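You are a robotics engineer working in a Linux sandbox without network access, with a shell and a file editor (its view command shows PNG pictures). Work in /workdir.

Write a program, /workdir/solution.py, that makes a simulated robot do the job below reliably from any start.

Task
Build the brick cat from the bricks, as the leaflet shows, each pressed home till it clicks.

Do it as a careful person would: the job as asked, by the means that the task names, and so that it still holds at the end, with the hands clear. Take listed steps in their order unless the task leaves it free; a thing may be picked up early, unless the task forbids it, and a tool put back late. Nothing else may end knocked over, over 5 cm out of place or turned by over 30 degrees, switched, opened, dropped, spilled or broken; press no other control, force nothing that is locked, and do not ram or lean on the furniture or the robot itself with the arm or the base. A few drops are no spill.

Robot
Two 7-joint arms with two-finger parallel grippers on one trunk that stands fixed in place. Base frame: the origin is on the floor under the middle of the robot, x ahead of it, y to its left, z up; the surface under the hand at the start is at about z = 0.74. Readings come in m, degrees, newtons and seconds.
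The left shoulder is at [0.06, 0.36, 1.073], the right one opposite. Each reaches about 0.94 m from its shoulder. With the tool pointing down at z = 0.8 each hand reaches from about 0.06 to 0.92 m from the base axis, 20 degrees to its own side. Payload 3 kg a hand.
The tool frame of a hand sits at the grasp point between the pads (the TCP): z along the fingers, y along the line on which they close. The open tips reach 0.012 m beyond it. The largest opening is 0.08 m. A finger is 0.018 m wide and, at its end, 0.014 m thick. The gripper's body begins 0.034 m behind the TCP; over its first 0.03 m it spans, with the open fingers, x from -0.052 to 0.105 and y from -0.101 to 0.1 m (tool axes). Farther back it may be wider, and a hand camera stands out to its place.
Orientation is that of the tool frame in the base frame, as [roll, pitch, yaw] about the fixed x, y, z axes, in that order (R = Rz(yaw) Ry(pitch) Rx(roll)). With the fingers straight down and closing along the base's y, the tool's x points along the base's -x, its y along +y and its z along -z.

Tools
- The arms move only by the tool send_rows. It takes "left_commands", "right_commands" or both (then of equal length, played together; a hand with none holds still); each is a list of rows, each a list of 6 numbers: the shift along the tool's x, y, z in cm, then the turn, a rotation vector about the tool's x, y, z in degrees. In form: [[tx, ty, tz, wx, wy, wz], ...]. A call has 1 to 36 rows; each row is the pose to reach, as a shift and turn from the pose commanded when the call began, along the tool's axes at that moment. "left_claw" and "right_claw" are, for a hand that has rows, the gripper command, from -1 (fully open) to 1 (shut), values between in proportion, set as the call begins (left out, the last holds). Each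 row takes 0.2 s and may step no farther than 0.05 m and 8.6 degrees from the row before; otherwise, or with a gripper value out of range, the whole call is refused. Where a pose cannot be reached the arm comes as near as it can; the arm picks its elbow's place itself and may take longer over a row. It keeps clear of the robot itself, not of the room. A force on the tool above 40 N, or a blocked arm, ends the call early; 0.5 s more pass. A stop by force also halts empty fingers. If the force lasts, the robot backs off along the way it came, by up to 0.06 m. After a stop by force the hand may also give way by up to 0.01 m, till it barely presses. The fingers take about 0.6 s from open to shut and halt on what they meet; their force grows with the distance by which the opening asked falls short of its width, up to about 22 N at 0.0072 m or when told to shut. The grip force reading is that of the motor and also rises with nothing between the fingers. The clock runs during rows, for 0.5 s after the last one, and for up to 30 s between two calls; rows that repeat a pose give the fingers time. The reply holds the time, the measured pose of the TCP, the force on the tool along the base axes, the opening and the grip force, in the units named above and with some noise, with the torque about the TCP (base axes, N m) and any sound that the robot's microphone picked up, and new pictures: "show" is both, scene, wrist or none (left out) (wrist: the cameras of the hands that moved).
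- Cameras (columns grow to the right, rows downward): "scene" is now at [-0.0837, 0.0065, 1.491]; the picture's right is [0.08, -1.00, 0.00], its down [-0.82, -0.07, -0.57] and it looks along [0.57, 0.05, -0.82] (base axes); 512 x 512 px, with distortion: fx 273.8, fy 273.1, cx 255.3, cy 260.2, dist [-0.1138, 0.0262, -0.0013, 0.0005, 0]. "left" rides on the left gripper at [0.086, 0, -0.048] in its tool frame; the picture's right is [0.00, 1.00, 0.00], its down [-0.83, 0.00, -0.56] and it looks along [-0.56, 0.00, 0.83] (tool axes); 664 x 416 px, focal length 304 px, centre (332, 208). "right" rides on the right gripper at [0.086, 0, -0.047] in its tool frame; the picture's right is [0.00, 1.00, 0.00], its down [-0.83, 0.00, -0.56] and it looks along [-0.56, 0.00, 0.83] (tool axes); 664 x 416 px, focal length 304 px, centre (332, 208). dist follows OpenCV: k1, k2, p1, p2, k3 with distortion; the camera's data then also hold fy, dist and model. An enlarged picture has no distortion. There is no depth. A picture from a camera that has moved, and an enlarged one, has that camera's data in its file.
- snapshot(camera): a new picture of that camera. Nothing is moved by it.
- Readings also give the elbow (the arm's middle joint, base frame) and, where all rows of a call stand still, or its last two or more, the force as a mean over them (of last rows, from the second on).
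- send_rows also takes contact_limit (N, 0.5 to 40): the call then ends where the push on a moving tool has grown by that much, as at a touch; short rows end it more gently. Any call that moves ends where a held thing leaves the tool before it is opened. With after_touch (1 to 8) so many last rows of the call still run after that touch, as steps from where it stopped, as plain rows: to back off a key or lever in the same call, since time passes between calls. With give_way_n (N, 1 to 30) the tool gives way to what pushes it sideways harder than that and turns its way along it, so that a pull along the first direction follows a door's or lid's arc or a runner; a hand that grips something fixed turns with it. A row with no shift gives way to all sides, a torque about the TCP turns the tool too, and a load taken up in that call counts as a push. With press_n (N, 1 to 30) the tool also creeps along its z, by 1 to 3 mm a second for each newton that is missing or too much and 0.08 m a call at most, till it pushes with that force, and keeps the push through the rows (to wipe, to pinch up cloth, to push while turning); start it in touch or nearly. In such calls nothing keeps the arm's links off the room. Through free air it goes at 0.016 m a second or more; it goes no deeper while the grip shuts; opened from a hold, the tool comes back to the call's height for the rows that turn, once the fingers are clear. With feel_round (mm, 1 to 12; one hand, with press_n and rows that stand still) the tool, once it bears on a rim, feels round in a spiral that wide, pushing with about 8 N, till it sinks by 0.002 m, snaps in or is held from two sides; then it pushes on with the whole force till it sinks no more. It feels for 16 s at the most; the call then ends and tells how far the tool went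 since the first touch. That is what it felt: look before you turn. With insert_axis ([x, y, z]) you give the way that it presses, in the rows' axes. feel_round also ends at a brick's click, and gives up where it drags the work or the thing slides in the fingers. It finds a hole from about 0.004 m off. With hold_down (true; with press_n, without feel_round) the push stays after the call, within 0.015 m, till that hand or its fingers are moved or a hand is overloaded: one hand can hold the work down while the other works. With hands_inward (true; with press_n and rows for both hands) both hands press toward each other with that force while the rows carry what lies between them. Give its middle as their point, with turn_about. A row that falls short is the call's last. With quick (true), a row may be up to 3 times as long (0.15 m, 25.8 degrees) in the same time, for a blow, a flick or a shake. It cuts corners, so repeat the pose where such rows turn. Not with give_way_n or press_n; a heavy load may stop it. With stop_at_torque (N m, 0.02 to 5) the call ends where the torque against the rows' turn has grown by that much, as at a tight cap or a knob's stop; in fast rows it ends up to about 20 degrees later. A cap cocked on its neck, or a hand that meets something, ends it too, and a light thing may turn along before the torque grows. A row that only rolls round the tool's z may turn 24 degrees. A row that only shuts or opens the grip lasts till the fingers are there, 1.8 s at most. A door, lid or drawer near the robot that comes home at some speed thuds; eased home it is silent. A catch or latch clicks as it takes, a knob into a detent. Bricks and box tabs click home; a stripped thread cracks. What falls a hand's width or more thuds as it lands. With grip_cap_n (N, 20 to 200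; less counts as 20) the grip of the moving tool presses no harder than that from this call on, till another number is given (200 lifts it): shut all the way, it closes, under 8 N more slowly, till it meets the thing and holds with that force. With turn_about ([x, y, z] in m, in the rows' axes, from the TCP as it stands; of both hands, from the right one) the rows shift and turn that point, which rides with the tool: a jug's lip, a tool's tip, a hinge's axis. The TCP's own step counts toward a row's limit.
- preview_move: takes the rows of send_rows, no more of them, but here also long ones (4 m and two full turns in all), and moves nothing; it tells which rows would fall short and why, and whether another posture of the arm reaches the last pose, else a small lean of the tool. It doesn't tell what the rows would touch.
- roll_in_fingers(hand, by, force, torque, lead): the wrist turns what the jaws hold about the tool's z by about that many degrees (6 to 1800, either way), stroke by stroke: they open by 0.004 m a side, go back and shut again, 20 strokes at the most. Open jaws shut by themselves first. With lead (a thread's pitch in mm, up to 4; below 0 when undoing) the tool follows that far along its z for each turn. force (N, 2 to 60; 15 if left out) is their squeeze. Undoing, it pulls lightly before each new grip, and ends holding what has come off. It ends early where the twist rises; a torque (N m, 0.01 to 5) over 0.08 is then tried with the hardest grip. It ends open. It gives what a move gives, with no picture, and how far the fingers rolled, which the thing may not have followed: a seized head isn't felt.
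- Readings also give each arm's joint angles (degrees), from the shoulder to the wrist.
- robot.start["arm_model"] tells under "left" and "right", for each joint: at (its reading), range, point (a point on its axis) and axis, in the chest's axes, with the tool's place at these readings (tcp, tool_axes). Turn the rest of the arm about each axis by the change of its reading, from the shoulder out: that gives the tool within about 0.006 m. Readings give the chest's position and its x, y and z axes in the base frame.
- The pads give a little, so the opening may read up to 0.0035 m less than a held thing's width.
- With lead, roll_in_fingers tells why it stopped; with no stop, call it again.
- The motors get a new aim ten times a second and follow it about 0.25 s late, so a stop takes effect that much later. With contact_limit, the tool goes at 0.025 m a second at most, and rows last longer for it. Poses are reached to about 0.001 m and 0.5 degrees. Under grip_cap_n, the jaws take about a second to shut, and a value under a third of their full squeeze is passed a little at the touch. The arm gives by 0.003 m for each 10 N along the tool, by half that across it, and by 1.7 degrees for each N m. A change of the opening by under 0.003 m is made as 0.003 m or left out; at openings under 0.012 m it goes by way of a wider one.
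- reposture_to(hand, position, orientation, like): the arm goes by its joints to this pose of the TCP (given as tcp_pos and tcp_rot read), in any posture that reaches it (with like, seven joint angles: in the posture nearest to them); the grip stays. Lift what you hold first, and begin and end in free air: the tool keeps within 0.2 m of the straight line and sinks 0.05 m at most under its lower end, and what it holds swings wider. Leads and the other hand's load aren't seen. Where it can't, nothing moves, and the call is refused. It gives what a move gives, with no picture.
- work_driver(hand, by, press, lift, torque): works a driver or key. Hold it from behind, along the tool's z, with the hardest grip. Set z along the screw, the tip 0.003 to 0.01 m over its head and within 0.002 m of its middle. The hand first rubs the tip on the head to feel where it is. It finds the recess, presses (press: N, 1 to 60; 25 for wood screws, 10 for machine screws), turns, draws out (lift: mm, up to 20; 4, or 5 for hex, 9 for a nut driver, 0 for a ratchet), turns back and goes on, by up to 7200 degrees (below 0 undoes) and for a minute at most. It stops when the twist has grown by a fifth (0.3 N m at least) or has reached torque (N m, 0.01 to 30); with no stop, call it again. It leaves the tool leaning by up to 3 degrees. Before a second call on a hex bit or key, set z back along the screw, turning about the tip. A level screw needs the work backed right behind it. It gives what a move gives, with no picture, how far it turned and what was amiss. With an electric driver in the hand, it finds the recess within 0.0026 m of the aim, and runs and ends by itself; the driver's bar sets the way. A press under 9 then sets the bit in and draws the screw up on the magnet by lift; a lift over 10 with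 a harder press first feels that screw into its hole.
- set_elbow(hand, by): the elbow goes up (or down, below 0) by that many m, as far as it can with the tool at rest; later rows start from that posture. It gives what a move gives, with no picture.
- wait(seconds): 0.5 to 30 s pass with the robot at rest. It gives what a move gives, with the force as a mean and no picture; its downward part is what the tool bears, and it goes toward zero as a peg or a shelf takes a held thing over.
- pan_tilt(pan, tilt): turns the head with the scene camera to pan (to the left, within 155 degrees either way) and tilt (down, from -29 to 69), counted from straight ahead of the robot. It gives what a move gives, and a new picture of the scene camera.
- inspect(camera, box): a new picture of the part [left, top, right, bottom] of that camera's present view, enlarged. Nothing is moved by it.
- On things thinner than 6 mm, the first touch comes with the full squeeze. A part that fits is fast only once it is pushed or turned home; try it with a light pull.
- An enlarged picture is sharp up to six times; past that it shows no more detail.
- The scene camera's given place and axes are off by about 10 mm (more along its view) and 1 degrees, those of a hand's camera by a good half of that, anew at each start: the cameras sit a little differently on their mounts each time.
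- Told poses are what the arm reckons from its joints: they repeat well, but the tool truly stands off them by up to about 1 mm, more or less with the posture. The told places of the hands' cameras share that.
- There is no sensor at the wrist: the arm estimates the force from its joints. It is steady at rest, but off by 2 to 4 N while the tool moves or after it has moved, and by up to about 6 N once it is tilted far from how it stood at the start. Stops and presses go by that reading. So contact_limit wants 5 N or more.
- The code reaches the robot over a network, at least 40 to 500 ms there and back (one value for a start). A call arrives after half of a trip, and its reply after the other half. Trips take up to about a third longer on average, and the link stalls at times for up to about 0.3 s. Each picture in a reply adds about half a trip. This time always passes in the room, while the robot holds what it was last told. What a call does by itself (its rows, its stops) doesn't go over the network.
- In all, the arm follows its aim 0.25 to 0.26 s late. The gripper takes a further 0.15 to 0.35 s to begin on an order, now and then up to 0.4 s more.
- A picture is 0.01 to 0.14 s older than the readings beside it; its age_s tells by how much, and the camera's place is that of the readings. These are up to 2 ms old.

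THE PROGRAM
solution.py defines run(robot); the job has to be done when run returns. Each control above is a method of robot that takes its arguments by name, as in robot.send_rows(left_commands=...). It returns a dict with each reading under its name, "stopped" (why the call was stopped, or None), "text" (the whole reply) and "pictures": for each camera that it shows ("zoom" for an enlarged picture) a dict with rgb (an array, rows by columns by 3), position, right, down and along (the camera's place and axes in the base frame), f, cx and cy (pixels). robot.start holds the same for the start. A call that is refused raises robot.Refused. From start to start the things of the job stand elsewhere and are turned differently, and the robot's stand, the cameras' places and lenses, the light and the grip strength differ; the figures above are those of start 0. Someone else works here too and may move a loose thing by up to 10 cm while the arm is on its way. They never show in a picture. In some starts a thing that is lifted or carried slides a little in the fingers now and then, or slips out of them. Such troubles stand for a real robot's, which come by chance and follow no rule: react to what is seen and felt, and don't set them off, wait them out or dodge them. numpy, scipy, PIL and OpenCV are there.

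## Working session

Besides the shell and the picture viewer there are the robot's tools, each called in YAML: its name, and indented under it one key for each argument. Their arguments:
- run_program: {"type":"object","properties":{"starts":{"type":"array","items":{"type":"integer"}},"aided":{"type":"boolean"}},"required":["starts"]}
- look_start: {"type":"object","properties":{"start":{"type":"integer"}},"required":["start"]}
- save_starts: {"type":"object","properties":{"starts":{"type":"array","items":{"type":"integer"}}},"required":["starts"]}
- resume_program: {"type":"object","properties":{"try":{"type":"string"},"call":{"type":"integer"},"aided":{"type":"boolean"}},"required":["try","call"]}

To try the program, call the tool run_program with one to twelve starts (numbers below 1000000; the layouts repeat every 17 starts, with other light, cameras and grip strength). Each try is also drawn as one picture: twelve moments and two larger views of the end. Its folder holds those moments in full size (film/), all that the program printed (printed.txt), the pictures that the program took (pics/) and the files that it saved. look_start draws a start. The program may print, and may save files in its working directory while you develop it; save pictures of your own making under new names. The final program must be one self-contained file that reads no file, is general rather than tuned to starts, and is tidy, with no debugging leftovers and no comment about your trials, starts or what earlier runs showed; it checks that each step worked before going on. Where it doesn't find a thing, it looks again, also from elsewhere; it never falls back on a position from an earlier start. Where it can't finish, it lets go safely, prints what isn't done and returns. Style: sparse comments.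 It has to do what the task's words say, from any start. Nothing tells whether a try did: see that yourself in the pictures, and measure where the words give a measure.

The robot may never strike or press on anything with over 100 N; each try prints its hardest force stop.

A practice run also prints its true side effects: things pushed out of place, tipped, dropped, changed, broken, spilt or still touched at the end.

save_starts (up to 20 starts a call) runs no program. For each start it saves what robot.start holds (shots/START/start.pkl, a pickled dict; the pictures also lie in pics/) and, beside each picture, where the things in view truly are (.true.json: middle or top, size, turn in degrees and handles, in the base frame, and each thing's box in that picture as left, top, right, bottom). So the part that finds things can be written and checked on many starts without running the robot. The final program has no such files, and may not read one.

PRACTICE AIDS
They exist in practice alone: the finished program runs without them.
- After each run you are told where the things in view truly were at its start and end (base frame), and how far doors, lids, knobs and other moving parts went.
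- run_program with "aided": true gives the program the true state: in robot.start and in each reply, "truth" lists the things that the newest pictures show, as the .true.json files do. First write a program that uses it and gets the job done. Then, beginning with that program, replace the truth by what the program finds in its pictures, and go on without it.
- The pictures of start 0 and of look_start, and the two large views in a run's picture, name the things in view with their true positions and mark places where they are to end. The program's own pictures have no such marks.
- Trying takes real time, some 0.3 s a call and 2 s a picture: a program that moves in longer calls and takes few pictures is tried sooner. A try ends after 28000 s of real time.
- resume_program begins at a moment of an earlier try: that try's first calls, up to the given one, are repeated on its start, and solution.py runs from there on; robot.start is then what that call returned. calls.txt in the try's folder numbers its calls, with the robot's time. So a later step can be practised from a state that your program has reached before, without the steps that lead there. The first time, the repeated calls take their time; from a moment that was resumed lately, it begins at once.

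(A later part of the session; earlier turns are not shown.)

```bash
cd /workdir && cat src/d_find.py src/e_arm.py
```

```text
# ---------------------------------------------------------------- finding things

WORK_AREA = ((0.45, 1.02), (-0.5, 0.55))
NOSE_HEADING = -90


@dataclass(eq=False)
class Piece:
    shape: Shape
    pose: np.ndarray
    score: float = 0.0
    weight: float = 0.0
    tone: float = 0.0
    slot: int | None = None

    @property
    def place(self):
        return self.pose[:3, 3]

    @property
    def upright(self):
        return self.pose[2, 2] > 0.995

    def matches(self, other):
        gap = inverse(self.pose) @ other.pose
        return self.shape.mould == other.shape.mould and norm(gap[:3, 3]) < 4 * MM and gap[2, 2] > 0.98 and \
            abs(wrap(yaw_of(gap), self.shape.period)) < 8

    def overlaps(self, other, by=2 * MM):
        return any(a.shape.hull.distance(apply(inverse(a.pose) @ b.pose, b.shape.inner)).min() < -by
                   for a, b in ((self, other), (other, self)))


def colour_masks(view):
    red, green, blue = cv2.GaussianBlur(view.rgb, (0, 0), 1.2).transpose(2, 0, 1)
    total = red + green + blue + 18
    warmth, tint = (red - blue) / total, (green - (red + blue) / 2) / total
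    masks = {"green": tint > 0.11,
             "red": (warmth > 0.17) & (-tint > 0.32 * warmth),
             "orange": (warmth > 0.15) & (-tint <= 0.32 * warmth) & (tint < 0.08),
             "pink": (tint < -0.012) & (warmth <= 0.22) & (-tint > 0.45 * warmth) & (warmth > -0.03) & (total > 150)}
    masks["white"] = ~np.any(list(masks.values()), axis=0) & (warmth > -0.045)
    masks["brown"] = (masks["orange"] & (warmth < 0.5)) | (masks["white"] & (total < 120))
    return masks


def silhouette(view, corners, grow=0):
    mask = np.zeros(view.rgb.shape[:2], np.uint8)
    outline = cv2.convexHull(np.clip(view.project(corners), -3000, 3000).round().astype(np.int32))
    cv2.fillConvexPoly(mask, outline, 1)
    cv2.polylines(mask, [outline], True, int(grow > 0), 2 * int(grow) + 2)
    return mask > 0


def brownness(view, shape, pose):
    """Above zero for a brown part, below for a white one. Glare may whiten a top, so the darker pixels decide."""
    corners = apply(pose, shape.solid.corners)
    inside = silhouette(view, corners)
    if inside.sum() < 10:
        return 0.0
    around = silhouette(view, corners, 0.6 * np.sqrt(inside.sum())) & ~silhouette(view, corners, 2)
    pixels = view.smooth[inside]
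    warmth = np.percentile((pixels[:, 0] - pixels[:, 2]) / (pixels.sum(axis=1) + 18), 85)
    return warmth - 0.09 - 0.17 * np.percentile(pixels.mean(axis=1), 25) / (np.median(view.smooth[around]) + 1)


def has_colour(view, shape, pose):
    inside = silhouette(view, apply(pose, shape.hull.corners))
    if inside.sum() < 20 or view.colours[shape.colour][inside].mean() < 0.25:
        return False
    return shape.colour not in ("white", "brown") or (brownness(view, shape, pose) > 0) == (shape.colour == "brown")


def alone(shape):
    return [(shape, np.eye(4))]


def search(view, body, pose, blockers, stages, deep=0):
    """The best match near the pose. Stages are (mm, step, degrees, step); deep is how far off the camera may be."""
    for far, step, turn, turn_step in stages:
        moves = spread_of((far, step), (far, step), (min(deep, 3 * far), 3 * step), (turn, turn_step))
        ray = pose[:3, 3] - view.camera[:3, 3]
        moves[:, :2] += moves[:, 2:3] * ray[:2] / ray[2]
        poses = slid(pose, moves)
        pose = poses[Sighting(view, body, pose, blockers).scores(poses, 0.7 * step, 200).argmax()]
    return pose


def settle(view, body, pose, blockers=(), stages=((3, 1, 6, 2),)):
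    """Finds a body that stands on the table near the pose. Returns its pose, score and number of edge points."""
    pose = search(view, body, pose, blockers, stages)
    sight, back = Sighting(view, body, pose, blockers), inverse(view.camera)
    x, _ = fit([sight], lambda x: [back @ slid(pose, x[None])[0]], (3, 3, 0.3, 5), (0.8, 0.5, 0.3, 0.3))
    found = slid(pose, x[None])[0]
    return shifted(found, -x[2] * MM * UP), sight.score(found), len(sight.points)


def refine(views, body, pose, blockers, sigmas):
    """Fits all six ways in which a body may be off. Returns its pose and score."""
    sights = [Sighting(view, body, pose, blockers) for view in views]
    backs = [inverse(view.camera) @ pose for view in views]
    x, _ = fit(sights, lambda x: [back @ nudge(x) for back in backs], sigmas)
    return pose @ nudge(x), max(sight.score(pose @ nudge(x)) for sight in sights)


# A held part sits as it was taken, has slid down, or has swung round: a handicap and search stages for each.
SEATINGS = [(0.0, [((1.2, 0.4), (1.2, 0.4), (0, 1))]),
            (0.1, [((1, 0.5), (10, 0.5), (0, 1))]),
            (0.25, [((9, 1), (9, 1), (24, 3)), ((1.2, 0.4), (1.2, 0.4), (3, 1))])]


def find_held(views, piece):
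    """The pose of a held part in the tool frame, and its score."""
    tool, body, across = views[0].tool, alone(piece.shape), np.abs(piece.pose[1, :3])
    found = []
    for handicap, stages in SEATINGS:
        pose = tool @ piece.pose
        for ranges in stages:
            moves = np.array([nudge((x, 0, z, 0, pitch, 0)) for x, z, pitch in spread_of(*ranges)])
            poses = tool @ moves @ inverse(tool) @ pose
            pose = poses[sum(Sighting(view, body, pose).scores(poses, 0.7 * ranges[0][1], 150) for view in views).argmax()]
        for _ in range(2):
            pose, score = refine(views, body, pose, (), np.r_[2 - 1.7 * across, 0.03 + 2 * across * (len(stages) > 1)])
        found.append((inverse(tool) @ pose, score - handicap))
        if score > 0.57:
            break
    return max(found, key=lambda result: result[1])


def in_full_view(view, piece, blockers):
    """Whether the piece's top and a strip round it are to be seen."""
    half = piece.shape.size[:2] / 2 + 6 * MM
    rim = apply(piece.pose, [(i * half[0], j * half[1], z) for i in (-1, 0, 1) for j in (-1, 0, 1)
                             for z in (0, max(piece.shape.top, 12 * MM))])
    return view.inside(view.project(rim)).all() and not view.hidden(rim, ()).any() and \
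        not view.hidden(rim[1::2], blockers).any()


def stud_map(view, z, region, step):
    """How much each point of a level grid looks like the top of a stud."""
    xs, ys = (np.arange(low, high, step) for low, high in region)
    grid = np.stack([*np.meshgrid(xs, ys, indexing="ij"), np.full((len(xs), len(ys)), z)], axis=-1)
    pixels, back = view.project(grid), inverse(view.camera)
    at = np.clip(pixels, 0, view.size - 1).astype(int)
    spread = 0.35 * step * view.focal / max(view.camera[2, 3] - z, 0.05) / 1.2
    busy = cv2.blur(np.abs(view.edge_map(spread)), (7, 7))
    worth = view.inside(pixels) & (busy[at[..., 1], at[..., 0]] > 0.12)
    ring = BROWN_SLOPE.points[:, 2] > BRICK + MM
    points = (BROWN_SLOPE.points[ring] - (*BROWN_SLOPE.studs[0], BROWN_SLOPE.top))
    local = apply(back, grid[worth][:, None] + points).astype(np.float32)
    normals = view.normals(local, (BROWN_SLOPE.ways[ring] @ back[:3, :3].T).astype(np.float32))
    out = np.zeros(grid.shape[:2], np.float32)
    out[worth] = view.support(local, normals, spread).mean(axis=1)
    return out


def peaks(image, size, least, most):
    tops = np.argwhere((image >= cv2.dilate(image, np.ones((size, size)))) & (image > least))
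    return tops[np.argsort(-image[tuple(tops.T)])[:most]]


def stud_guesses(view, shapes, table, region, step=1.25 * MM):
    """Poses at which a shape's pattern of studs fits the picture."""
    maps = {top: cv2.dilate(stud_map(view, table + top, region, step), np.ones((2, 2)))
            for top in {shape.top for shape in shapes}}
    corner = np.array([region[0][0], region[1][0]])
    for shape in shapes:
        studs = maps[shape.top]
        spots = np.argwhere(studs > 0.12)
        if not len(spots):
            continue
        padded = np.pad(studs, 110)
        yaws = np.arange(0, min(shape.period, 180), min(12, 0.12 / norm(shape.size[:2] / 2)))
        best, best_yaw = np.zeros_like(studs), np.zeros_like(studs)
        for yaw in yaws if len(shape.studs) > 1 else [0]:
            offsets = shape.studs - shape.studs.mean(axis=0)
            offsets = np.rint(offsets @ rotation((0, 0, yaw))[:2, :2].T / step).astype(int)
            total = sum(padded[110 + i:110 + i + studs.shape[0], 110 + j:110 + j + studs.shape[1]] for i, j in offsets)
            best_yaw[total > best], best = yaw, np.maximum(best, total)
        colour = cv2.blur(view.colours[shape.colour].astype(np.float32), (15, 15))
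        tops = peaks(best / len(shape.studs), 9, 0.15, 400)
        places = np.c_[corner + (tops - 0.5) * step, np.full(len(tops), table + shape.height)]
        at = np.clip(view.project(places), 0, view.size - 1).astype(int)
        for top, place in itertools.compress(zip(tops, places), colour[at[:, 1], at[:, 0]] > 0.03):
            turns = np.arange(0, 360, 6) if shape.sloped else best_yaw[tuple(top)] + np.array([0, -5, 5, -10, 10])
            yield shape, [flat(*place[:2], table, yaw) @ flat(*-shape.studs.mean(axis=0), 0) for yaw in turns]


def colour_patches(view, colour, z, areas):
    """Rough poses of the patches of a colour at height z whose size in square mm lies within the limits."""
    mask = cv2.morphologyEx(view.colours[colour].astype(np.uint8), cv2.MORPH_OPEN, np.ones((3, 3)))
    mask = cv2.morphologyEx(mask, cv2.MORPH_CLOSE, np.ones((5, 5)))
    for outline in cv2.findContours(mask, cv2.RETR_EXTERNAL, cv2.CHAIN_APPROX_SIMPLE)[0]:
        middle, sides, yaw = cv2.minAreaRect((view.on_level(outline[:, 0], z)[:, :2] / MM).astype(np.float32))
        if areas[0] < sides[0] * sides[1] < areas[1]:
            yield flat(*np.array(middle) * MM, z, yaw + 90 * (sides[0] < sides[1]))


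def on_same_studs(piece, shapes):
    """The other readings of a piece's studs: other parts, or the same one a row further."""
    for shape, turn in itertools.product(shapes, (0, 90, 180, 270)):
        if shape.top == piece.shape.top and len(shape.studs) and turn < shape.period:
            studs = shape.studs @ rotation((0, 0, turn))[:2, :2].T
            shifts, shared = np.unique((piece.shape.studs[:, None] - studs).reshape(-1, 2).round(5) + 0.0,
                                       axis=0, return_counts=True)
            for shift in shifts[shared >= 0.66 * min(len(studs), len(piece.shape.studs))]:
                yield shape, piece.pose @ flat(*shift, 0, turn)


def find_pieces(view, shapes, table, region, known=(), likely=()):
    """All parts of these shapes that stand upright on the table. Known things are (shape, pose)."""
    def is_free(pose):
        inside = all(low < value < high for value, (low, high) in zip(pose[:3, 3], region))
        return inside and not view.hidden(apply(pose, [(0, 0, 5 * MM), (0, 0, 15 * MM)]), known).all()

    def tried(guesses):
        for shape, pose, stages in guesses:
            pose, score, count = settle(view, alone(shape), pose, known, stages)
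            piece = Piece(shape, pose, score, (score - 0.22) * count)
            if score > 0.3 and count > 0.3 * len(shape.points) and not any(piece.overlaps(Piece(*thing)) for thing in known):
                if has_colour(view, shape, pose) or (score > 0.55 and shape is RED_PLATE):
                    yield piece

    rough = [piece for piece in likely if is_free(piece.pose)]
    for shape, poses in stud_guesses(view, [shape for shape in shapes if len(shape.studs)], table, region):
        if is_free(poses[0]):
            sights = [Sighting(view, alone(shape), pose, known) for pose in poses[::10]]
            scores = np.concatenate([sight.scores(poses[10 * i:10 * i + 10], 0.8) for i, sight in enumerate(sights)])
            if scores.max() > 0.15:
                rough.append(Piece(shape, poses[scores.argmax()], scores.max()))
    rough.sort(key=lambda piece: -piece.score)
    guesses = [(shape, piece.pose, ((2, 1, 6, 3),)) for shape in shapes
               for piece in [piece for piece in rough if piece.shape is shape][:12]]
    if PINK_TILE in shapes:
        patches = [shifted(pose, -PLATE * UP) for pose in colour_patches(view, "pink", table + PLATE, (100, 3000))]
        guesses += [(PINK_TILE, pose @ flat(0, 0, 0, turn), ((8, 2, 30, 6), (2, 1, 6, 3)))
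                    for pose in patches if is_free(pose) for turn in (0, 60, 120)]
    found = sift(tried(guesses))
    others = [(shape, pose, ()) for piece in found if piece.upright for shape, pose in on_same_studs(piece, shapes)
              if Sighting(view, alone(shape), pose, known).scores([pose], 0.4)[0] > 0.5 * piece.score]
    others += [(PINK_TILE, piece.pose @ nudge((0, 0, PLATE / MM, 180, 0, 0)), ()) for piece in found if piece.shape is PINK_TILE]
    return sift(found + list(tried(others)))


def sift(pieces):
    """Of pieces that take up the same room, keeps the one with the most evidence."""
    kept = []
    for piece in sorted(pieces, key=lambda piece: -piece.weight):
        if not any(piece.overlaps(other) for other in kept):
            kept.append(piece)
    return kept


def unexplained_places(views, shape, known, table, step=5 * MM):
    """Where the views agree on the shape's colour although nothing known is there, likeliest first."""
    axes = [np.arange(low, high, step) for low, high in (*WORK_AREA, (table + 3 * MM, table + 0.14))]
    grid = np.stack(np.meshgrid(*axes, indexing="ij"), axis=-1).astype(np.float32)
    votes = []
    for view in views:
        marks = np.where(view.colours[shape.colour], 1, -1).astype(np.int8)
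        for other, at in known:
            if other.colour in (None, shape.colour):
                marks[silhouette(view, apply(at, other.hull.corners), 2) & (marks > 0)] = 0
        _, patch, boxes, _ = cv2.connectedComponentsWithStats((marks > 0).astype(np.uint8))
        largest = 2 * norm(shape.size) * view.focal / max(view.camera[2, 3] - table - 0.06, 0.05)
        marks[(marks > 0) & (boxes[patch, 2:4].max(axis=-1) > largest)] = 0
        pixels = view.project(grid)
        at = np.clip(pixels, 0, view.size - 1).astype(int)
        votes.append(marks[at[..., 1], at[..., 0]] * view.inside(pixels))
    open_ = sum(vote > 0 for vote in votes) > 1
    total = np.zeros(open_.shape, np.float32)
    for view, vote in zip(views, votes):
        total[open_] += np.where(vote[open_] < 0, -1.5, vote[open_]) * ~view.hidden(grid[open_], known)
    total = np.maximum(total - 1, 0)
    for _ in range(3):
        peak = grid[np.unravel_index(gaussian_filter(total, 1.5).argmax(), total.shape)]
        near = np.linalg.norm(grid - peak, axis=-1) < 0.5 * norm(shape.size) + step
        if total[near].sum() > 0:
            yield np.average(grid[near], axis=0, weights=total[near])
        total[near] = 0


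def can_rest(piece, fixtures, loose, table):
    """Whether a part can lie like this: not inside the cat, and flat on the table or else touching something."""
    shape, pose = piece.shape, piece.pose
    if Room(table, fixtures).gap(shape, pose) < -5 * MM or any(piece.overlaps(Piece(*thing)) for thing in fixtures):
        return False
    lies_flat = (shape.hull.planes[:, :3] @ pose[2, :3]).min() < -0.985
    on_table = apply(pose, shape.hull.corners)[:, 2].min() < table + 4 * MM
    return (lies_flat and on_table) or Room(table, fixtures + loose).gap(shape, pose) < 6 * MM


def find_fallen(views, shape, place, fixtures, loose, table):
    """The part whose middle is near the place, however it lies; or None."""
    body, known = alone(shape), fixtures + loose
    views = [view for view in views if view.inside(view.project(place), 30) and not view.hidden(place[None], known)[0]]
    views = sorted(views, key=lambda view: norm(view.camera[:3, 3] - place))[:5]

    def best_of(pose, shifts, turns, spread):
        middle = apply(pose, shape.middle)
        poses = np.repeat([frame(middle, rotation(turn)) @ shifted(pose, -middle) for turn in turns], len(shifts), axis=0)
        poses[:, :3, 3] += np.tile(shifts, (len(turns), 1))
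        poses[:, 2, 3] = np.maximum(poses[:, 2, 3], table - (poses[:, 2, :3] @ shape.hull.corners.T).min(axis=1))
        sights = [Sighting(view, body, pose) for view in views]
        weights = sum((sight.scores(poses, spread, 60) - 0.1) * len(sight.points) ** 0.5 for sight in sights)
        return weights.max(), poses[weights.argmax()]

    def polished(pose):
        _, pose = best_of(pose, MM * spread_of(*[(3, 1.5)] * 3), np.zeros((1, 3)), 1)
        _, pose = best_of(pose, MM * spread_of(*[(1.2, 1.2)] * 3), spread_of(*[(10, 5)] * 3), 0.8)
        for _ in range(2):
            pose, _ = refine(views, body, pose, known, (3, 3, 3, 6, 6, 6))
        sights = [Sighting(view, body, pose, known) for view in views]
        counts = np.array([len(sight.points) for sight in sights])
        score = counts @ [sight.scores([pose], 0.4)[0] for sight in sights] / (counts.sum() + 20)
        coloured = counts @ [has_colour(view, shape, pose) for view in views] > 0.6 * counts.sum()
        likely = coloured and can_rest(Piece(shape, pose), fixtures, loose, table)
        return Piece(shape, pose, score, (score - 0.2) * counts.sum() * likely)

    if len(views) < 2:
        return None
    faces = [face for face in shape.solid.planes[:, :3] if face[:2].min() > -0.5 or shape.sloped]
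    tilts = [(0, 0, 0), (22, 0, 0), (-22, 0, 0), (0, 22, 0), (0, -22, 0)]
    starts = [rotation((0, 0, yaw)) @ rotation(tilt) @ Rotation.align_vectors([-UP], [face])[0].as_matrix()
              for face, tilt, yaw in itertools.product(faces, tilts, range(0, 360, 12))]
    shifts = MM * (spread_of((9, 3), (9, 3), (6, 3)) - (0, 0, 3))
    rough = [best_of(frame(place - axes @ shape.middle, axes), shifts, np.zeros((1, 3)), 2) for axes in starts]
    found = [polished(pose) for _, pose in sorted(rough, key=lambda result: -result[0])[:30]]
    best = max(found, key=lambda piece: piece.weight)
    half = flat(0, 0, shape.height / 2)
    turns = [np.zeros(3), *(angle * axis for axis in np.eye(3) for angle in (90, 180, 270))]
    found += [polished(best.pose @ half @ frame(axes=rotation(turn)) @ inverse(half)) for turn in turns]
    best = max(found, key=lambda piece: piece.weight)
    if best.upright:
        best.pose = flat(*best.place[:2], best.place[2] if best.place[2] > table + 3 * MM else table, yaw_of(best.pose))
    best.tone = sum(brownness(view, shape, best.pose) for view in views)
    return best if best.weight > 0 and best.score > 0.33 else None


def find_base(view, body, table, blockers=(), deep=0, last=None):
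    """The pose of the base plate with what is built on it, wherever it lies in the view; or None."""
    patches = [pose @ flat(0, 0, -PLATE) for pose in colour_patches(view, "green", table + PLATE, (1500, 16000))
               if all(low < value < high for value, (low, high) in zip(pose[:3, 3], WORK_AREA))]
    best, most, heading = None, 0.0, NOSE_HEADING if last is None else yaw_of(last)
    for guess in [last] * (last is not None) + patches:
        pose = search(view, alone(BASE), guess, blockers, ((18, 2, 12, 3), (2, 0.7, 2, 0.7)), deep)
        for turn, cell in itertools.product((0, 90), spread_of((2, 1), (2, 1), (0, 1))):
            moved = pose @ flat(*cell * PITCH, turn + 180 * (abs(wrap(yaw_of(pose) + turn - heading)) > 90))
            sight = Sighting(view, body, moved, blockers)
            score = sight.scores([moved], 0.5)[0]
            if score > 0.33 and len(sight.points) > 300 and (weight := (score - 0.25) * len(sight.points)) > most:
                best, most = moved, weight
    return best


def find_leaflet(views, table):
    """The pose of the leaflet, which faces the robot from behind the bricks, and how well it fits."""
    pose = flat(0.94, 0, table, -90)
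    for far, wide, step, turn, turn_step in ((180, 280, 10, 36, 3), (12, 12, 3, 3, 1), (3, 3, 1, 1, 0.5)):
        poses = slid(pose, spread_of((far, step), (wide, step), (0, 1), (turn, turn_step)))
        scores = 0
        for view in views:
            sight = Sighting(view, alone(LEAFLET), pose)
            sight.points, sight.ways = LEAFLET.points, LEAFLET.ways
            sight.scale = view.focal * MM / norm(pose[:3, 3] - view.camera[:3, 3])
            scores = scores + sight.scores(poses, 0.6 * step, 130 if step > 5 else None) / len(views)
        pose = poses[scores.argmax()]
    return pose, float(scores.max())


# ---------------------------------------------------------------- arms

class Trouble(Exception):
    """A step went otherwise than planned."""


ARM_SPAN, WRIST_OFFSET, WRIST_LENGTH, WRIST_TURN = 0.712, 0.088, 0.207, 156
FULL_OPENING = 0.08
LIGHT_PUSH = 3.2


class Arm:
    def __init__(self, robot, name):
        self.robot, self.name, self.side = robot, name, SIDE[name]
        self.shoulder = np.array(robot.start["chest position"]) + (0.06, 0.36 * self.side, 0)
        self.home = frame((0.46, 0.36 * self.side, 0.98), tool_axes(0))
        self.clicks = 0
        self.read(robot.start)
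        self.mount = inverse(self.tool) @ told_camera(robot.snapshot(camera=name)["pictures"][name])
        self.held = self.taken = self.lost_at = None
        self.width = 0.0

    def read(self, reply):
        axes = Rotation.from_euler("xyz", reply[f"{self.name}_tcp_rot"], degrees=True).as_matrix()
        self.tool = frame(reply[f"{self.name}_tcp_pos"], axes)
        self.opening = reply[f"{self.name}_opening"]
        self.force = np.array(reply[f"{self.name}_wrist_force"])
        return self.listen(reply)

    def listen(self, reply):
        """Counts the joints that have clicked, less those that have popped open again."""
        sounds = str(reply.get("heard", ""))
        self.clicks += sounds.count("click") - sounds.count("pop")
        return reply

    def bearing(self, place):
        return np.degrees(np.arctan2(*(place - self.shoulder)[1::-1]))

    def coordinates(self, pose):
        """Place, tilt and heading, the heading counted so that the wrist never winds past its stop."""
        axis = np.cross(-UP, pose[:3, 2])
        tilt = axis * np.degrees(np.arctan2(norm(axis), -pose[2, 2])) / max(norm(axis), 1e-12)
        middle = self.bearing(pose[:3, 3]) - 45 * self.side
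        heading = yaw_of(rotation(-tilt) @ pose[:3, :3] @ tool_axes(0))
        return np.r_[pose[:3, 3], tilt[:2], middle + wrap(heading - middle)]

    def between(self, start, end, step=0.04, turn=8.0):
        a, b = self.coordinates(start), self.coordinates(end)
        count = max(1, int(np.ceil(max(norm((b - a)[:3]) / step, norm((b - a)[3:]) / turn))))
        return [frame(c[:3], rotation((c[3], c[4], 0)) @ tool_axes(c[5])) for c in np.linspace(a, b, count + 1)[1:]]

    def slack(self, pose):
        """How much farther the arm could stretch at this pose; below zero if the pose is out of reach."""
        if abs(self.coordinates(pose)[5] - self.bearing(pose[:3, 3]) + 45 * self.side) > WRIST_TURN:
            return -1.0
        shoulder = apply(inverse(pose), self.shoulder)
        return ARM_SPAN - np.hypot(norm(shoulder[:2]) - WRIST_OFFSET, shoulder[2] + WRIST_LENGTH)

    def send(self, rows, opening=None, **options):
        if opening is not None:
            options[f"{self.name}_claw"] = float(np.clip(1 - 2 * opening / FULL_OPENING, -1, 1))
        rows = [[float(value) for value in row] for row in rows]
        reply = self.read(self.robot.send_rows(**{f"{self.name}_commands": rows}, **options))
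        if self.held and self.opening < 0.6 * self.width:
            shape, self.held, self.lost_at = self.held.shape, None, self.tool[:3, 3]
            raise Trouble(f"the {shape.name} slipped out of the fingers")
        return reply

    def move(self, *way, step=0.04, hold=1, **options):
        """Goes through the poses in straight legs. Returns whether it was not stopped."""
        poses = [pose for leg in itertools.pairwise((self.tool, *way)) for pose in self.between(*leg, step)]
        for first in range(0, len(poses), 32):
            steps = inverse(self.tool) @ np.array(poses[first:first + 32])
            rows = [np.r_[100 * pose[:3, 3], turn_of(pose)] for pose in steps]
            if self.send(rows + rows[-1:] * hold, **options)["stopped"]:
                return False
        return True

    def go(self, *way, **options):
        if not self.move(*way, **options) or norm((self.tool - way[-1])[:3, 3]) > 6 * MM:
            raise Trouble(f"the {self.name} hand was held up on its way")

    def hover(self, pose):
        """Comes down to a pose close by, and once more if it lands too far aside."""
        for _ in range(2):
            stopped = not self.move(raised(pose, 3 * MM), pose, step=0.003, hold=2, contact_limit=6)
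            if stopped or np.abs(self.tool - pose)[:2, 3].max() < 0.7 * MM:
                return

    def touch_down(self, lowest):
        """Sinks until it touches, and eases off: fingers that bear on the table would jam as they open."""
        if not self.move(lowest, step=0.8 * MM, contact_limit=5):
            self.move(raised(self.tool, 1.5 * MM))

    def push(self, force, slant=0.0, rows=np.zeros((8, 6))):
        """Presses down. The arm gives outward under load, so a hard push is slanted inward."""
        way = self.tool[:3, :3].T @ rotation((0, 0, self.bearing(self.tool[:3, 3]))) @ (-slant, 0, -1)
        self.send(rows, press_n=force, insert_axis=(way / norm(way)).tolist())

    def feel(self, radius):
        """Slides round a circle, too lightly to drag what lies below."""
        angles = np.linspace(0, 2.25 * np.pi, round(14 * radius / MM))
        rows = np.zeros((len(angles) + 4, 6))
        rows[2:-2, :2] = 100 * radius * np.c_[np.cos(angles), np.sin(angles)]
        self.push(LIGHT_PUSH, rows=rows)

    def rock(self, force):
        """Tilts the held part a little each way while pressing, until it clicks."""
        before, last = self.clicks, np.zeros(2)
        for tilt in np.array([(0.6, 0), (-0.6, 0), (0, 1), (0, -1), (1.2, 0), (-1.2, 0), (0, 0)]):
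            self.send([np.r_[0, 0, 0, tilt - last, 0]] * 4, press_n=force, turn_about=self.held.place.tolist())
            last = tilt
            if self.clicks > before:
                return

    def set_opening(self, opening):
        self.send(np.zeros((3, 6)), opening)

    def look(self):
        picture = self.listen(self.robot.snapshot(camera=self.name))["pictures"][self.name]
        return View(picture, self.tool, self.mount, self.opening)

    def zoom(self, view, points):
        """An enlarged picture of the part of the present view that shows these points."""
        pixels = np.clip(view.project(points), 0, view.size)
        low, high = pixels.min(axis=0), pixels.max(axis=0)
        half = view.size * np.clip(((high - low) / view.size).max(), 0.17, 1) / 2
        middle = np.clip((low + high) / 2, half, view.size - half)
        reply = self.robot.inspect(camera=self.name, box=[round(edge) for edge in np.r_[middle - half, middle + half]])
        return View(self.listen(reply)["pictures"]["zoom"], self.tool, self.mount, self.opening)

    def facing(self, point, heading, lean, distance):
        """The tool pose that has the point in the middle of the picture."""
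        axes = tool_axes(heading, lean)
        return frame(point - axes @ apply(self.mount, (0, 0, distance)), axes)
```

```bash
cd /workdir && cat src/f_plan.py src/g_table.py
```

```text
# ---------------------------------------------------------------- planning grips

GAPE, RELEASE = 10 * MM, 6 * MM
LEANS = (-60, -52, -44, -34, -22, -10, 0, 10, 16, 21, 34, 46)


class Room:
    """What stands on the table, as points for a hand to keep clear of. Things are (shape, pose)."""

    def __init__(self, table, things):
        self.table = table
        self.points = np.vstack([np.zeros((0, 3))] + [apply(at, shape.skin) for shape, at in things])

    def near(self, pose, radius):
        return apply(inverse(pose), self.points[((self.points[:, :2] - pose[:2, 3]) ** 2).sum(axis=1) < radius ** 2])

    def body_gap(self, tool):
        points = self.near(tool, 0.2)
        return min(tool[2, 3] - depth(HAND, tool[:3, :3]) - self.table, *(solid.distance(points).min(initial=1) for solid in HAND))

    def clearance(self, tool, opening, load=None):
        """The gap round the fingers and their load; the hand's body is given 5 mm more."""
        points = self.near(tool, 0.11)
        points = points[np.abs(points).max(axis=1) < 0.08]
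        gaps = [solid.distance(points).min(initial=1) for solid in finger_solids(opening)]
        if load:
            gaps.append(load.shape.hull.distance(apply(inverse(load.pose), points)).min(initial=1))
        return min(self.body_gap(tool) - 5 * MM, *gaps)

    def gap(self, shape, pose):
        return shape.hull.distance(self.near(pose, 0.13)).min(initial=1)


@dataclass(eq=False)
class Grip:
    """The tool's pose in a part's frame before the fingers close, and once the part has turned to fit them."""
    tool: np.ndarray
    closed: np.ndarray
    width: float
    opening: float
    cost: float


def make_grip(shape, heading, offset, tips, pitch=0, roll=0, twist=0):
    along, across = shape.size[:2][::-1 if heading % 180 else 1]
    opening = across + GAPE if not twist else (across + GAPE + 0.018 * np.sin(np.radians(abs(twist)))) / np.cos(np.radians(twist))
    axes = tool_axes(twist, pitch) @ rotation((roll, 0, 0))
    below = depth(finger_solids(min(opening, FULL_OPENING)), axes)
    place = (offset - 5 * MM * np.cos(np.radians(heading)) * shape.sloped, 0, tips + below)
    tool, closed = (flat(0, 0, 0, heading) @ frame(place, each) for each in (axes, tool_axes(0, pitch)))
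    pads = apply(tool, [(0, side * across / 2, TIP) for side in (-1, 1)])[:, 2].max()
    if opening <= FULL_OPENING and abs(place[0]) <= along / 2 - 3 * MM - abs(twist) * 0.3 * MM and pads < 0.8 * shape.height:
        cost = abs(offset) / (4 * MM) + tips / (5 * MM) + across / 0.05 + 0.3 * abs(pitch) + 0.8 * abs(roll) + 0.3 * abs(twist)
        return Grip(tool, closed, across, opening, cost)


@functools.cache
def grips(shape, slanted=False):
    """The ways to hold a part, best first. Slanted ones reach farther but only serve to shift it."""
    headings = (0, 180) if shape.sloped else (0, 90, 180, 270)
    tips = (1 * MM,) if shape.height < BRICK else (3 * MM,) if slanted else (3 * MM, 8 * MM)
    offsets = MM * (spread_of((48, 6 if shape.size[0] < 0.05 else 12)) if slanted else spread_of((8, 4)))[:, 0]
    slants = [(0, -8, 8, -15, 15, -22, -28), (0, -7, 7, -13, 13), (0, -20, 20, -42, 42)] * slanted
    made = (make_grip(shape, *choice) for choice in itertools.product(headings, offsets, tips, *slants))
    return sorted(filter(None, made), key=lambda grip: grip.cost)


def strain(arm, room, tool, opening):
    """How awkward a pose is for the arm: infinite if it is out of reach or the hand would touch something."""
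    slack = arm.slack(tool)
    outward = tool[:3, 2] @ rotation((0, 0, arm.bearing(tool[:3, 3])))[:, 0]
    wrist = tool[2, 3] - WRIST_LENGTH * tool[2, 2] - WRIST_OFFSET * outward - room.table
    if slack < 0 or wrist < 0.1 or (gap := room.clearance(tool, opening)) < 1.2 * MM:
        return np.inf
    off_side = max(0, -arm.side * tool[1, 3]) / 0.05
    return 4 * max(0, 1 - slack / 0.025) + 6 * max(0, 1 - gap / (5 * MM)) + off_side


@dataclass(eq=False)
class Plan:
    cost: float
    arm: Arm
    grip: Grip
    goal: np.ndarray


def plan_move(arms, piece, goals, room, slanted=False):
    """The best hand, grip and goal for taking a piece to one of the goals; or None."""
    best = Plan(np.inf, None, None, None)
    for grip, arm in itertools.product(grips(piece.shape, slanted), arms):
        if grip.cost >= best.cost:
            break
        pick = piece.pose @ grip.tool
        cost = grip.cost + strain(arm, room, pick, grip.opening)
        for goal in goals if cost < best.cost else ():
            put = goal @ grip.closed
            swing = abs(arm.coordinates(put)[5] - arm.coordinates(pick)[5]) / 120
            total = cost + swing + norm((put - pick)[:3, 3]) / 0.2 + strain(arm, room, put, grip.width + RELEASE)
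            if total < best.cost:
                best = Plan(total, arm, grip, goal)
    return best if best.arm else None


def depth(solids, axes):
    """How far below its origin a body reaches when it is turned to these axes."""
    return -min((solid.corners @ axes[2]).min() for solid in solids)


def squared(shape, held):
    """A part's pose in the tool frame once the jaws have centred it and turned it to lie flat against them."""
    across = held[:3, np.abs(held[1, :3]).argmax()]
    axes = Rotation.align_vectors([(0, np.sign(across[1]), 0)], [across])[0].as_matrix() @ held[:3, :3]
    return frame(apply(held, shape.middle) * (1, 0, 1) - axes @ shape.middle, axes)


def odd_grips(piece, table):
    """The ways to take a fallen part, across any of its axes that lies about level."""
    shape, middle = piece.shape, apply(piece.pose, piece.shape.middle)
    for axis, width in enumerate(np.r_[shape.size[:2], shape.top]):
        across, through = piece.pose[:3, axis], (width / 2 - MM) * np.eye(3)[axis]
        opening = np.ptp(shape.hull.corners @ piece.pose[:2, :3].T @ across[:2]) / norm(across[:2] + 1e-9) + 1.4 * GAPE
        if abs(across[2]) > 0.45 or opening > FULL_OPENING:
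            continue
        faces = shape.middle + MM * np.insert(spread_of((48, 2), (48, 2)), axis, 0, axis=1)
        body = shape.hull if axis == 2 else shape.solid
        faces = apply(piece.pose, faces[np.maximum(body.distance(faces + through), body.distance(faces - through)) < 0])
        heading = np.degrees(np.arctan2(across[1], across[0]))
        for turn, lean, along, rise in itertools.product((90, -90), LEANS[2:], range(-24, 25, 6), range(0, 25, 4)):
            axes = tool_axes(heading + turn, lean)
            place = middle + MM * along * rotation((0, 0, heading + turn))[:, 0]
            place[2] = max(place[2], table + MM + depth(finger_solids(opening), axes)) + rise * MM
            tool = frame(place, axes)
            pad = (np.abs(apply(inverse(tool), faces)[:, ::2] - (0, 2.5 * MM)) < 9 * MM).all(axis=1).sum()
            if pad >= 7 and Room(table, [(shape, piece.pose)]).body_gap(tool) > 5 * MM:
                cost = 40 / pad + abs(along) / 8 + abs(lean) / 40 + 6 * abs(across[2]) + 3 * (axis == 2)
                yield Grip(*[inverse(piece.pose) @ tool] * 2, width, opening, cost)


def best_release(load):
    """The lean and height of the tool from which its load best comes to rest upright, and how poor that is."""
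    def release(lean):
        tool = tool_axes(0, lean)
        axes = tool @ load.pose[:3, :3]
        touch = depth([load.shape.hull], axes) - tool[2] @ load.place
        height = max(touch, depth(HAND, tool) + 8 * MM, depth(finger_solids(FULL_OPENING), tool) + MM)
        odds = (axes[2] / np.r_[load.shape.size[:2], load.shape.top]) ** 4
        # A part too long for the jaws cannot be rolled from its side, but has to be stood on its end first.
        from_side = 1 if load.shape.size[0] + GAPE < FULL_OPENING else 2.25
        turns_left = odds @ (1.25, from_side, 2.25 * (axes[2, 2] < 0)) / odds.sum()
        return 20 * turns_left - 3 * axes[2, 2] + (height - touch) / (8 * MM) + abs(lean) / 40, lean, height

    return min(map(release, LEANS))


def plan_release(arm, load, places, room, start):
    """The tool pose at which to let go of a load that is not upright, or None."""
    _, lean, height = best_release(load)
    for place in places:
        tools = [frame((*place, room.table + height), tool_axes(heading, lean)) for heading in range(0, 360, 30)]
        costs = [strain(arm, room, tool, FULL_OPENING) + norm((arm.coordinates(tool) - arm.coordinates(start))[3:]) / 100
                 for tool in tools]
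        if min(costs) < 4:
            return tools[np.argmin(costs)]


def plan_turn(arms, piece, places, room):
    """The best hand, grip and final pose for bringing a fallen part into the open and toward upright; or None."""
    options = []
    for grip in odd_grips(piece, room.table):
        load = Piece(piece.shape, squared(piece.shape, inverse(grip.tool)))
        options.append((grip.cost + best_release(load)[0], grip, load))
    best = Plan(np.inf, None, None, None)
    for (least, grip, load), arm in itertools.product(sorted(options, key=lambda option: option[0]), arms):
        pick = piece.pose @ grip.tool
        if least < best.cost and (cost := least + strain(arm, room, pick, grip.opening)) < best.cost:
            if room.clearance(backed(pick, 0.04), grip.opening) > 2 * MM:
                if (tool := plan_release(arm, load, places, room, pick)) is not None:
                    best = Plan(cost, arm, grip, tool)
    return best if best.arm else None


def plan_drag(arms, piece, places, room):
    """The best hand, touch and final pose for sliding a part toward the places with shut fingers; or None."""
    skin = apply(piece.pose, piece.shape.skin)
    top = skin[skin[:, 2] > skin[:, 2].max() - 2 * MM]
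    along = piece.pose[:3, 0] * np.ptp(top @ piece.pose[:3, 0]) / 2
    tips = np.vstack([solid.corners for solid in finger_solids(0)])
    touches = []
    slants = itertools.product(range(0, 360, 20), (0, 21, -22, -44, -60), (0, 14, -14, 28, -28))
    for (heading, lean, roll), arm, share in itertools.product(slants, arms, (0, -0.7, 0.7)):
        axes = tool_axes(heading, lean) @ rotation((roll, 0, 0))
        tip = tips[tips @ axes[2] < (tips @ axes[2]).min() + 0.5 * MM].mean(axis=0)
        tool = frame(top.mean(axis=0) + share * along - axes @ tip, axes)
        if (cost := abs(lean) / 20 + abs(roll) / 8 + 2 * abs(share) + strain(arm, room, tool, 0)) < np.inf:
            touches.append((cost, arm, tool))
    least = min(room.gap(piece.shape, piece.pose) - MM, 3 * MM)
    ways = [0.05 * rotation((0, 0, heading))[:, 0] for heading in range(0, 360, 20)]
    for way in sorted(ways, key=lambda way: min(norm((piece.place + way)[:2] - place) for place in places))[:10]:
        steps = np.outer((0.15, 0.4, 0.7, 1), way)
        if all(room.gap(piece.shape, shifted(piece.pose, step)) > least for step in steps):
            for cost, arm, tool in sorted(touches, key=lambda touch: touch[0]):
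                if all(strain(arm, room, shifted(tool, step), 0) < np.inf for step in steps):
                    return Plan(cost, arm, Grip(*[inverse(piece.pose) @ tool] * 2, 0, 0, 0), shifted(piece.pose, way))


def turns_of(shape, pose):
    return [pose @ flat(0, 0, 0, turn) for turn in range(0, 360, shape.period)]


# ---------------------------------------------------------------- keeping track of the table

TABLE_HEIGHT = 0.74
# Lookouts are camera places with the tool's heading and lean; y and heading are mirrored for the right hand.
LOOKOUTS = [(0.59, 0.17, 1.0, 0, -14), (0.69, 0.2, 1.0, 0, -8), (0.66, 0.04, 0.96, 0, -8), (0.6, 0.33, 0.96, 0, -12),
            (0.72, 0.3, 0.94, 0, 0), (0.54, 0.06, 0.96, 0, -14), (0.68, 0.24, 0.98, -70, -10), (0.66, 0.06, 1.0, 60, -10)]
STANCES = [(0, -20), (70, 0), (-70, 0), (-135, -5), (135, -5), (0, 10)]
CALIBRATION_VIEWS = [(40, 0, 0.17), (-25, 20, 0.2), (-90, 0, 0.15), (-140, 0, 0.17)]


def fit_mount(cameras, plates, table, table_sigma):
    """The camera's offset from its told mount that makes all views of the plate agree."""
    rough = cameras[0] @ plates[0]

    def plate(x):
        return flat(*rough[:2, 3] + x[6:8] * MM, table + x[8] * MM, yaw_of(rough) + x[9])

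    def misfits(x):
        gaps = [inverse(plate(x)) @ camera @ nudge(x[:6]) @ seen for camera, seen in zip(cameras, plates)]
        return np.r_[np.ravel([np.r_[gap[:3, 3] / MM / 0.4, turn_of(gap) / 0.15] for gap in gaps]),
                     x[:3] / 10, x[3:6], x[8] / table_sigma]

    result = least_squares(misfits, np.zeros(10))
    return nudge(result.x[:6]), plate(result.x), np.abs(result.fun).max()


class Bench:
    """The table as far as it is known, and the arms' ways over it."""

    def __init__(self, robot):
        self.arms = [Arm(robot, name) for name in SIDE]
        self.table = TABLE_HEIGHT
        self.base = self.leaflet = None
        self.calibrated = False
        self.done = 0
        self.loose = []

    def cat(self, steps=None):
        return alone(BASE) + CAT[:self.done if steps is None else steps]

    def fixtures(self, base=None, steps=None):
        base = self.base if base is None else base
        built = [(shape, base @ at) for shape, at in self.cat(steps)] if base is not None else []
        return built + [(LEAFLET, self.leaflet)] * (self.leaflet is not None)

    def lying(self, but=None):
        return [(piece.shape, piece.pose) for piece in self.loose if piece is not but]

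    def things(self, but=None):
        return [thing for slot, thing in enumerate(self.fixtures()) if not but or slot != but.slot] + self.lying(but)

    def room(self, but=None):
        return Room(self.table, self.things(but))

    def travel(self, arm, goal, opening=None):
        """Takes a hand and its load to the goal by the lowest clear way; the other hand makes room first."""
        for other in self.arms:
            if other is not arm and goal is not arm.home and norm(other.tool[:3, 3] - other.home[:3, 3]) > 0.02:
                self.travel(other, other.home)
        room, width = self.room(), max(opening or 0, arm.opening)
        ends = [arm.tool, goal]
        least = min(0, *map(arm.slack, ends)) - 3 * MM
        for rise, back in sorted(itertools.product(np.arange(0, 0.2, 0.015), (0, 0.06)), key=sum):
            height = min(max(end[2, 3] for end in ends), self.table + 0.2) + rise
            high = [raised(end, max(0, height - end[2, 3])) for end in ends]
            if back:
                high[1:1] = [shifted(end, (-back, 0, 0)) for end in high]
            poses = [high[0]] + [pose for leg in itertools.pairwise(high) for pose in arm.between(*leg, 0.015, 6)]
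            if all(arm.slack(pose) > least and room.clearance(pose, width, arm.held) > 8 * MM for pose in poses):
                way = [pose for last, pose in itertools.pairwise([arm.tool, *high, goal]) if not np.allclose(last, pose)]
                return arm.go(*way or [goal], step=0.03 if arm.held else 0.04, opening=opening)
        raise Trouble("there is no clear way for the hand")

    def lookouts(self, count=None):
        """Takes the hands to their lookouts in turn, the two main ones of each first."""
        turns = [(arm, lookout) for part in (LOOKOUTS[:2], LOOKOUTS[2:count]) for arm in self.arms for lookout in part]
        for arm, (x, y, z, heading, lean) in turns:
            pose = arm.facing(np.array([x, y * arm.side, z]), heading * arm.side, lean, 0)
            if arm.slack(pose) > 0 and self.room().clearance(pose, FULL_OPENING) > 0.015:
                self.travel(arm, pose, FULL_OPENING)
                yield arm, arm.look()

    def look_round(self, place):
        """Takes a hand to look at a place from each side that it can get to."""
        room, arms = self.room(), sorted(self.arms, key=lambda arm: -arm.side * place[1])
        for heading, lean in STANCES:
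            for arm, distance in itertools.product(arms, (0.18, 0.21, 0.24, 0.27, 0.3)):
                pose = arm.facing(place, heading, lean, distance)
                if arm.slack(pose) > 0.01 and room.clearance(pose, FULL_OPENING) > 0.045:
                    self.travel(arm, pose, FULL_OPENING)
                    yield arm, arm.look()
                    break

    def get_bearings(self):
        """Finds the leaflet and the base plate roughly, then measures how the cameras really sit."""
        views = []
        for arm in self.arms:
            self.travel(arm, arm.facing(np.array([0.55, 0.12 * arm.side, 1.04]), 0, 0, 0), FULL_OPENING)
            views.append(arm.look())
        self.leaflet = find_leaflet(views, self.table)[0]
        for view in itertools.chain(views, (view for _, view in self.lookouts())):
            if (pose := find_base(view, self.cat(), self.table, deep=18)) is not None:
                self.base = flat(*pose[:2, 3], self.table, yaw_of(pose))
                break
        else:
            raise Trouble("the base plate is not to be seen")
        for arm, table_sigma in zip(self.arms[::-1], (4, 1)):
            self.calibrate(arm, table_sigma)
        for arm, view in zip(self.arms, views):
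            view.camera = view.tool @ arm.mount
        self.leaflet = find_leaflet(views, self.table)[0]
        self.calibrated = True

    def calibrate(self, arm, table_sigma):
        for attempt in range(3):
            cameras, plates = [], []
            for heading, lean, distance in CALIBRATION_VIEWS:
                for nearer in np.arange(0.01, 0.1, 0.015):
                    aim = self.base[:3, 3] - nearer * rotation((0, 0, arm.bearing(self.base[:3, 3])))[:, 0]
                    pose = arm.facing(aim, (heading + 10 * attempt) * arm.side, lean, distance)
                    if arm.slack(pose) > 15 * MM and self.room().clearance(pose, FULL_OPENING) > 0.025:
                        break
                else:
                    continue
                self.travel(arm, pose)
                view = arm.look()
                if (plate := find_base(view, self.cat(), self.table, deep=18, last=self.base)) is not None:
                    plate, _ = refine([view], self.cat(), plate, (), (5, 5, 5, 2, 2, 2))
                    self.base = flat(*plate[:2, 3], self.table, yaw_of(plate))
                    cameras.append(view.camera)
                    plates.append(inverse(view.camera) @ plate)
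            if len(plates) > 2:
                offset, plate, misfit = fit_mount(cameras, plates, self.table, table_sigma)
                if misfit < 4:
                    arm.mount, self.base, self.table = arm.mount @ offset, plate, plate[2, 3]
                    return
        raise Trouble(f"the {arm.name} camera's views of the base plate do not agree")

    def wanted(self):
        return [shape for shape, _ in CAT[self.done:]]

    def missing(self):
        return [shape for shape in set(self.wanted())
                if sum(piece.shape is shape for piece in self.loose) < self.wanted().count(shape)]

    def take_stock(self, arm, view, region=WORK_AREA):
        """Brings the list of loose parts up to date with a view; what is new is checked on an enlarged picture."""
        def is_new(piece):
            return not any(piece.matches(other) for other in self.loose)

        fixtures, shapes = self.fixtures(), [shape for shape in LOOSE_SHAPES if shape in self.wanted()]
        for piece in [piece for piece in self.loose if in_full_view(view, piece, fixtures)]:
            piece.pose, score, _ = settle(view, alone(piece.shape), piece.pose, self.things(piece))
            if score < 0.27:
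                self.loose.remove(piece)
            elif piece.shape in TWINS.values():
                piece.tone += brownness(view, piece.shape, piece.pose)
                piece.shape = TWINS[piece.tone > 0]
        for piece in find_pieces(view, shapes, self.table, region, fixtures, self.loose):
            if in_full_view(view, piece, fixtures) and is_new(piece):
                reach = piece.shape.size[:2].max() / 2 + 0.025
                close = arm.zoom(view, piece.place + spread_of((reach, reach), (reach, reach), (0, 1)) + 0.01 * UP)
                around = [(middle - reach, middle + reach) for middle in piece.place[:2]]
                for found in find_pieces(close, shapes, self.table, around, fixtures, [piece] + self.loose):
                    if found.overlaps(piece) and found.score > 0.45 and is_new(found):
                        found.tone = brownness(close, found.shape, found.pose)
                        self.loose = [other for other in self.loose if not other.overlaps(found)] + [found]

    def find_dropped(self, views):
        """Looks closely at what has the colour of a missing part, which may lie any way up or on the cat."""
        for shape in self.missing():
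            for place in unexplained_places(views, shape, self.things(), self.table):
                around = place + (0.5 * norm(shape.size) + 0.025) * spread_of(*[(1, 1)] * 3) / 1.4
                close = [arm.zoom(view, around) for arm, view in self.look_round(place)]
                if piece := find_fallen(close, shape, place, self.fixtures(), self.lying(), self.table):
                    self.loose = [other for other in self.loose if not other.overlaps(piece)] + [piece]
                    break

    def survey(self):
        """Looks over the table until every part that is still wanted has been seen, first where one was lost."""
        views = []
        for arm in self.arms:
            if arm.lost_at is not None:
                place, arm.lost_at = np.r_[arm.lost_at[:2], self.table + 0.02], None
                views += [view for _, view in self.look_round(place)]
                self.find_dropped(views)
        if self.missing():
            for arm, view in itertools.chain(self.lookouts(), self.look_round(self.base[:3, 3])):
                views.append(view)
                self.take_stock(arm, view)
                if not self.missing():
                    return
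            self.find_dropped(views)
```

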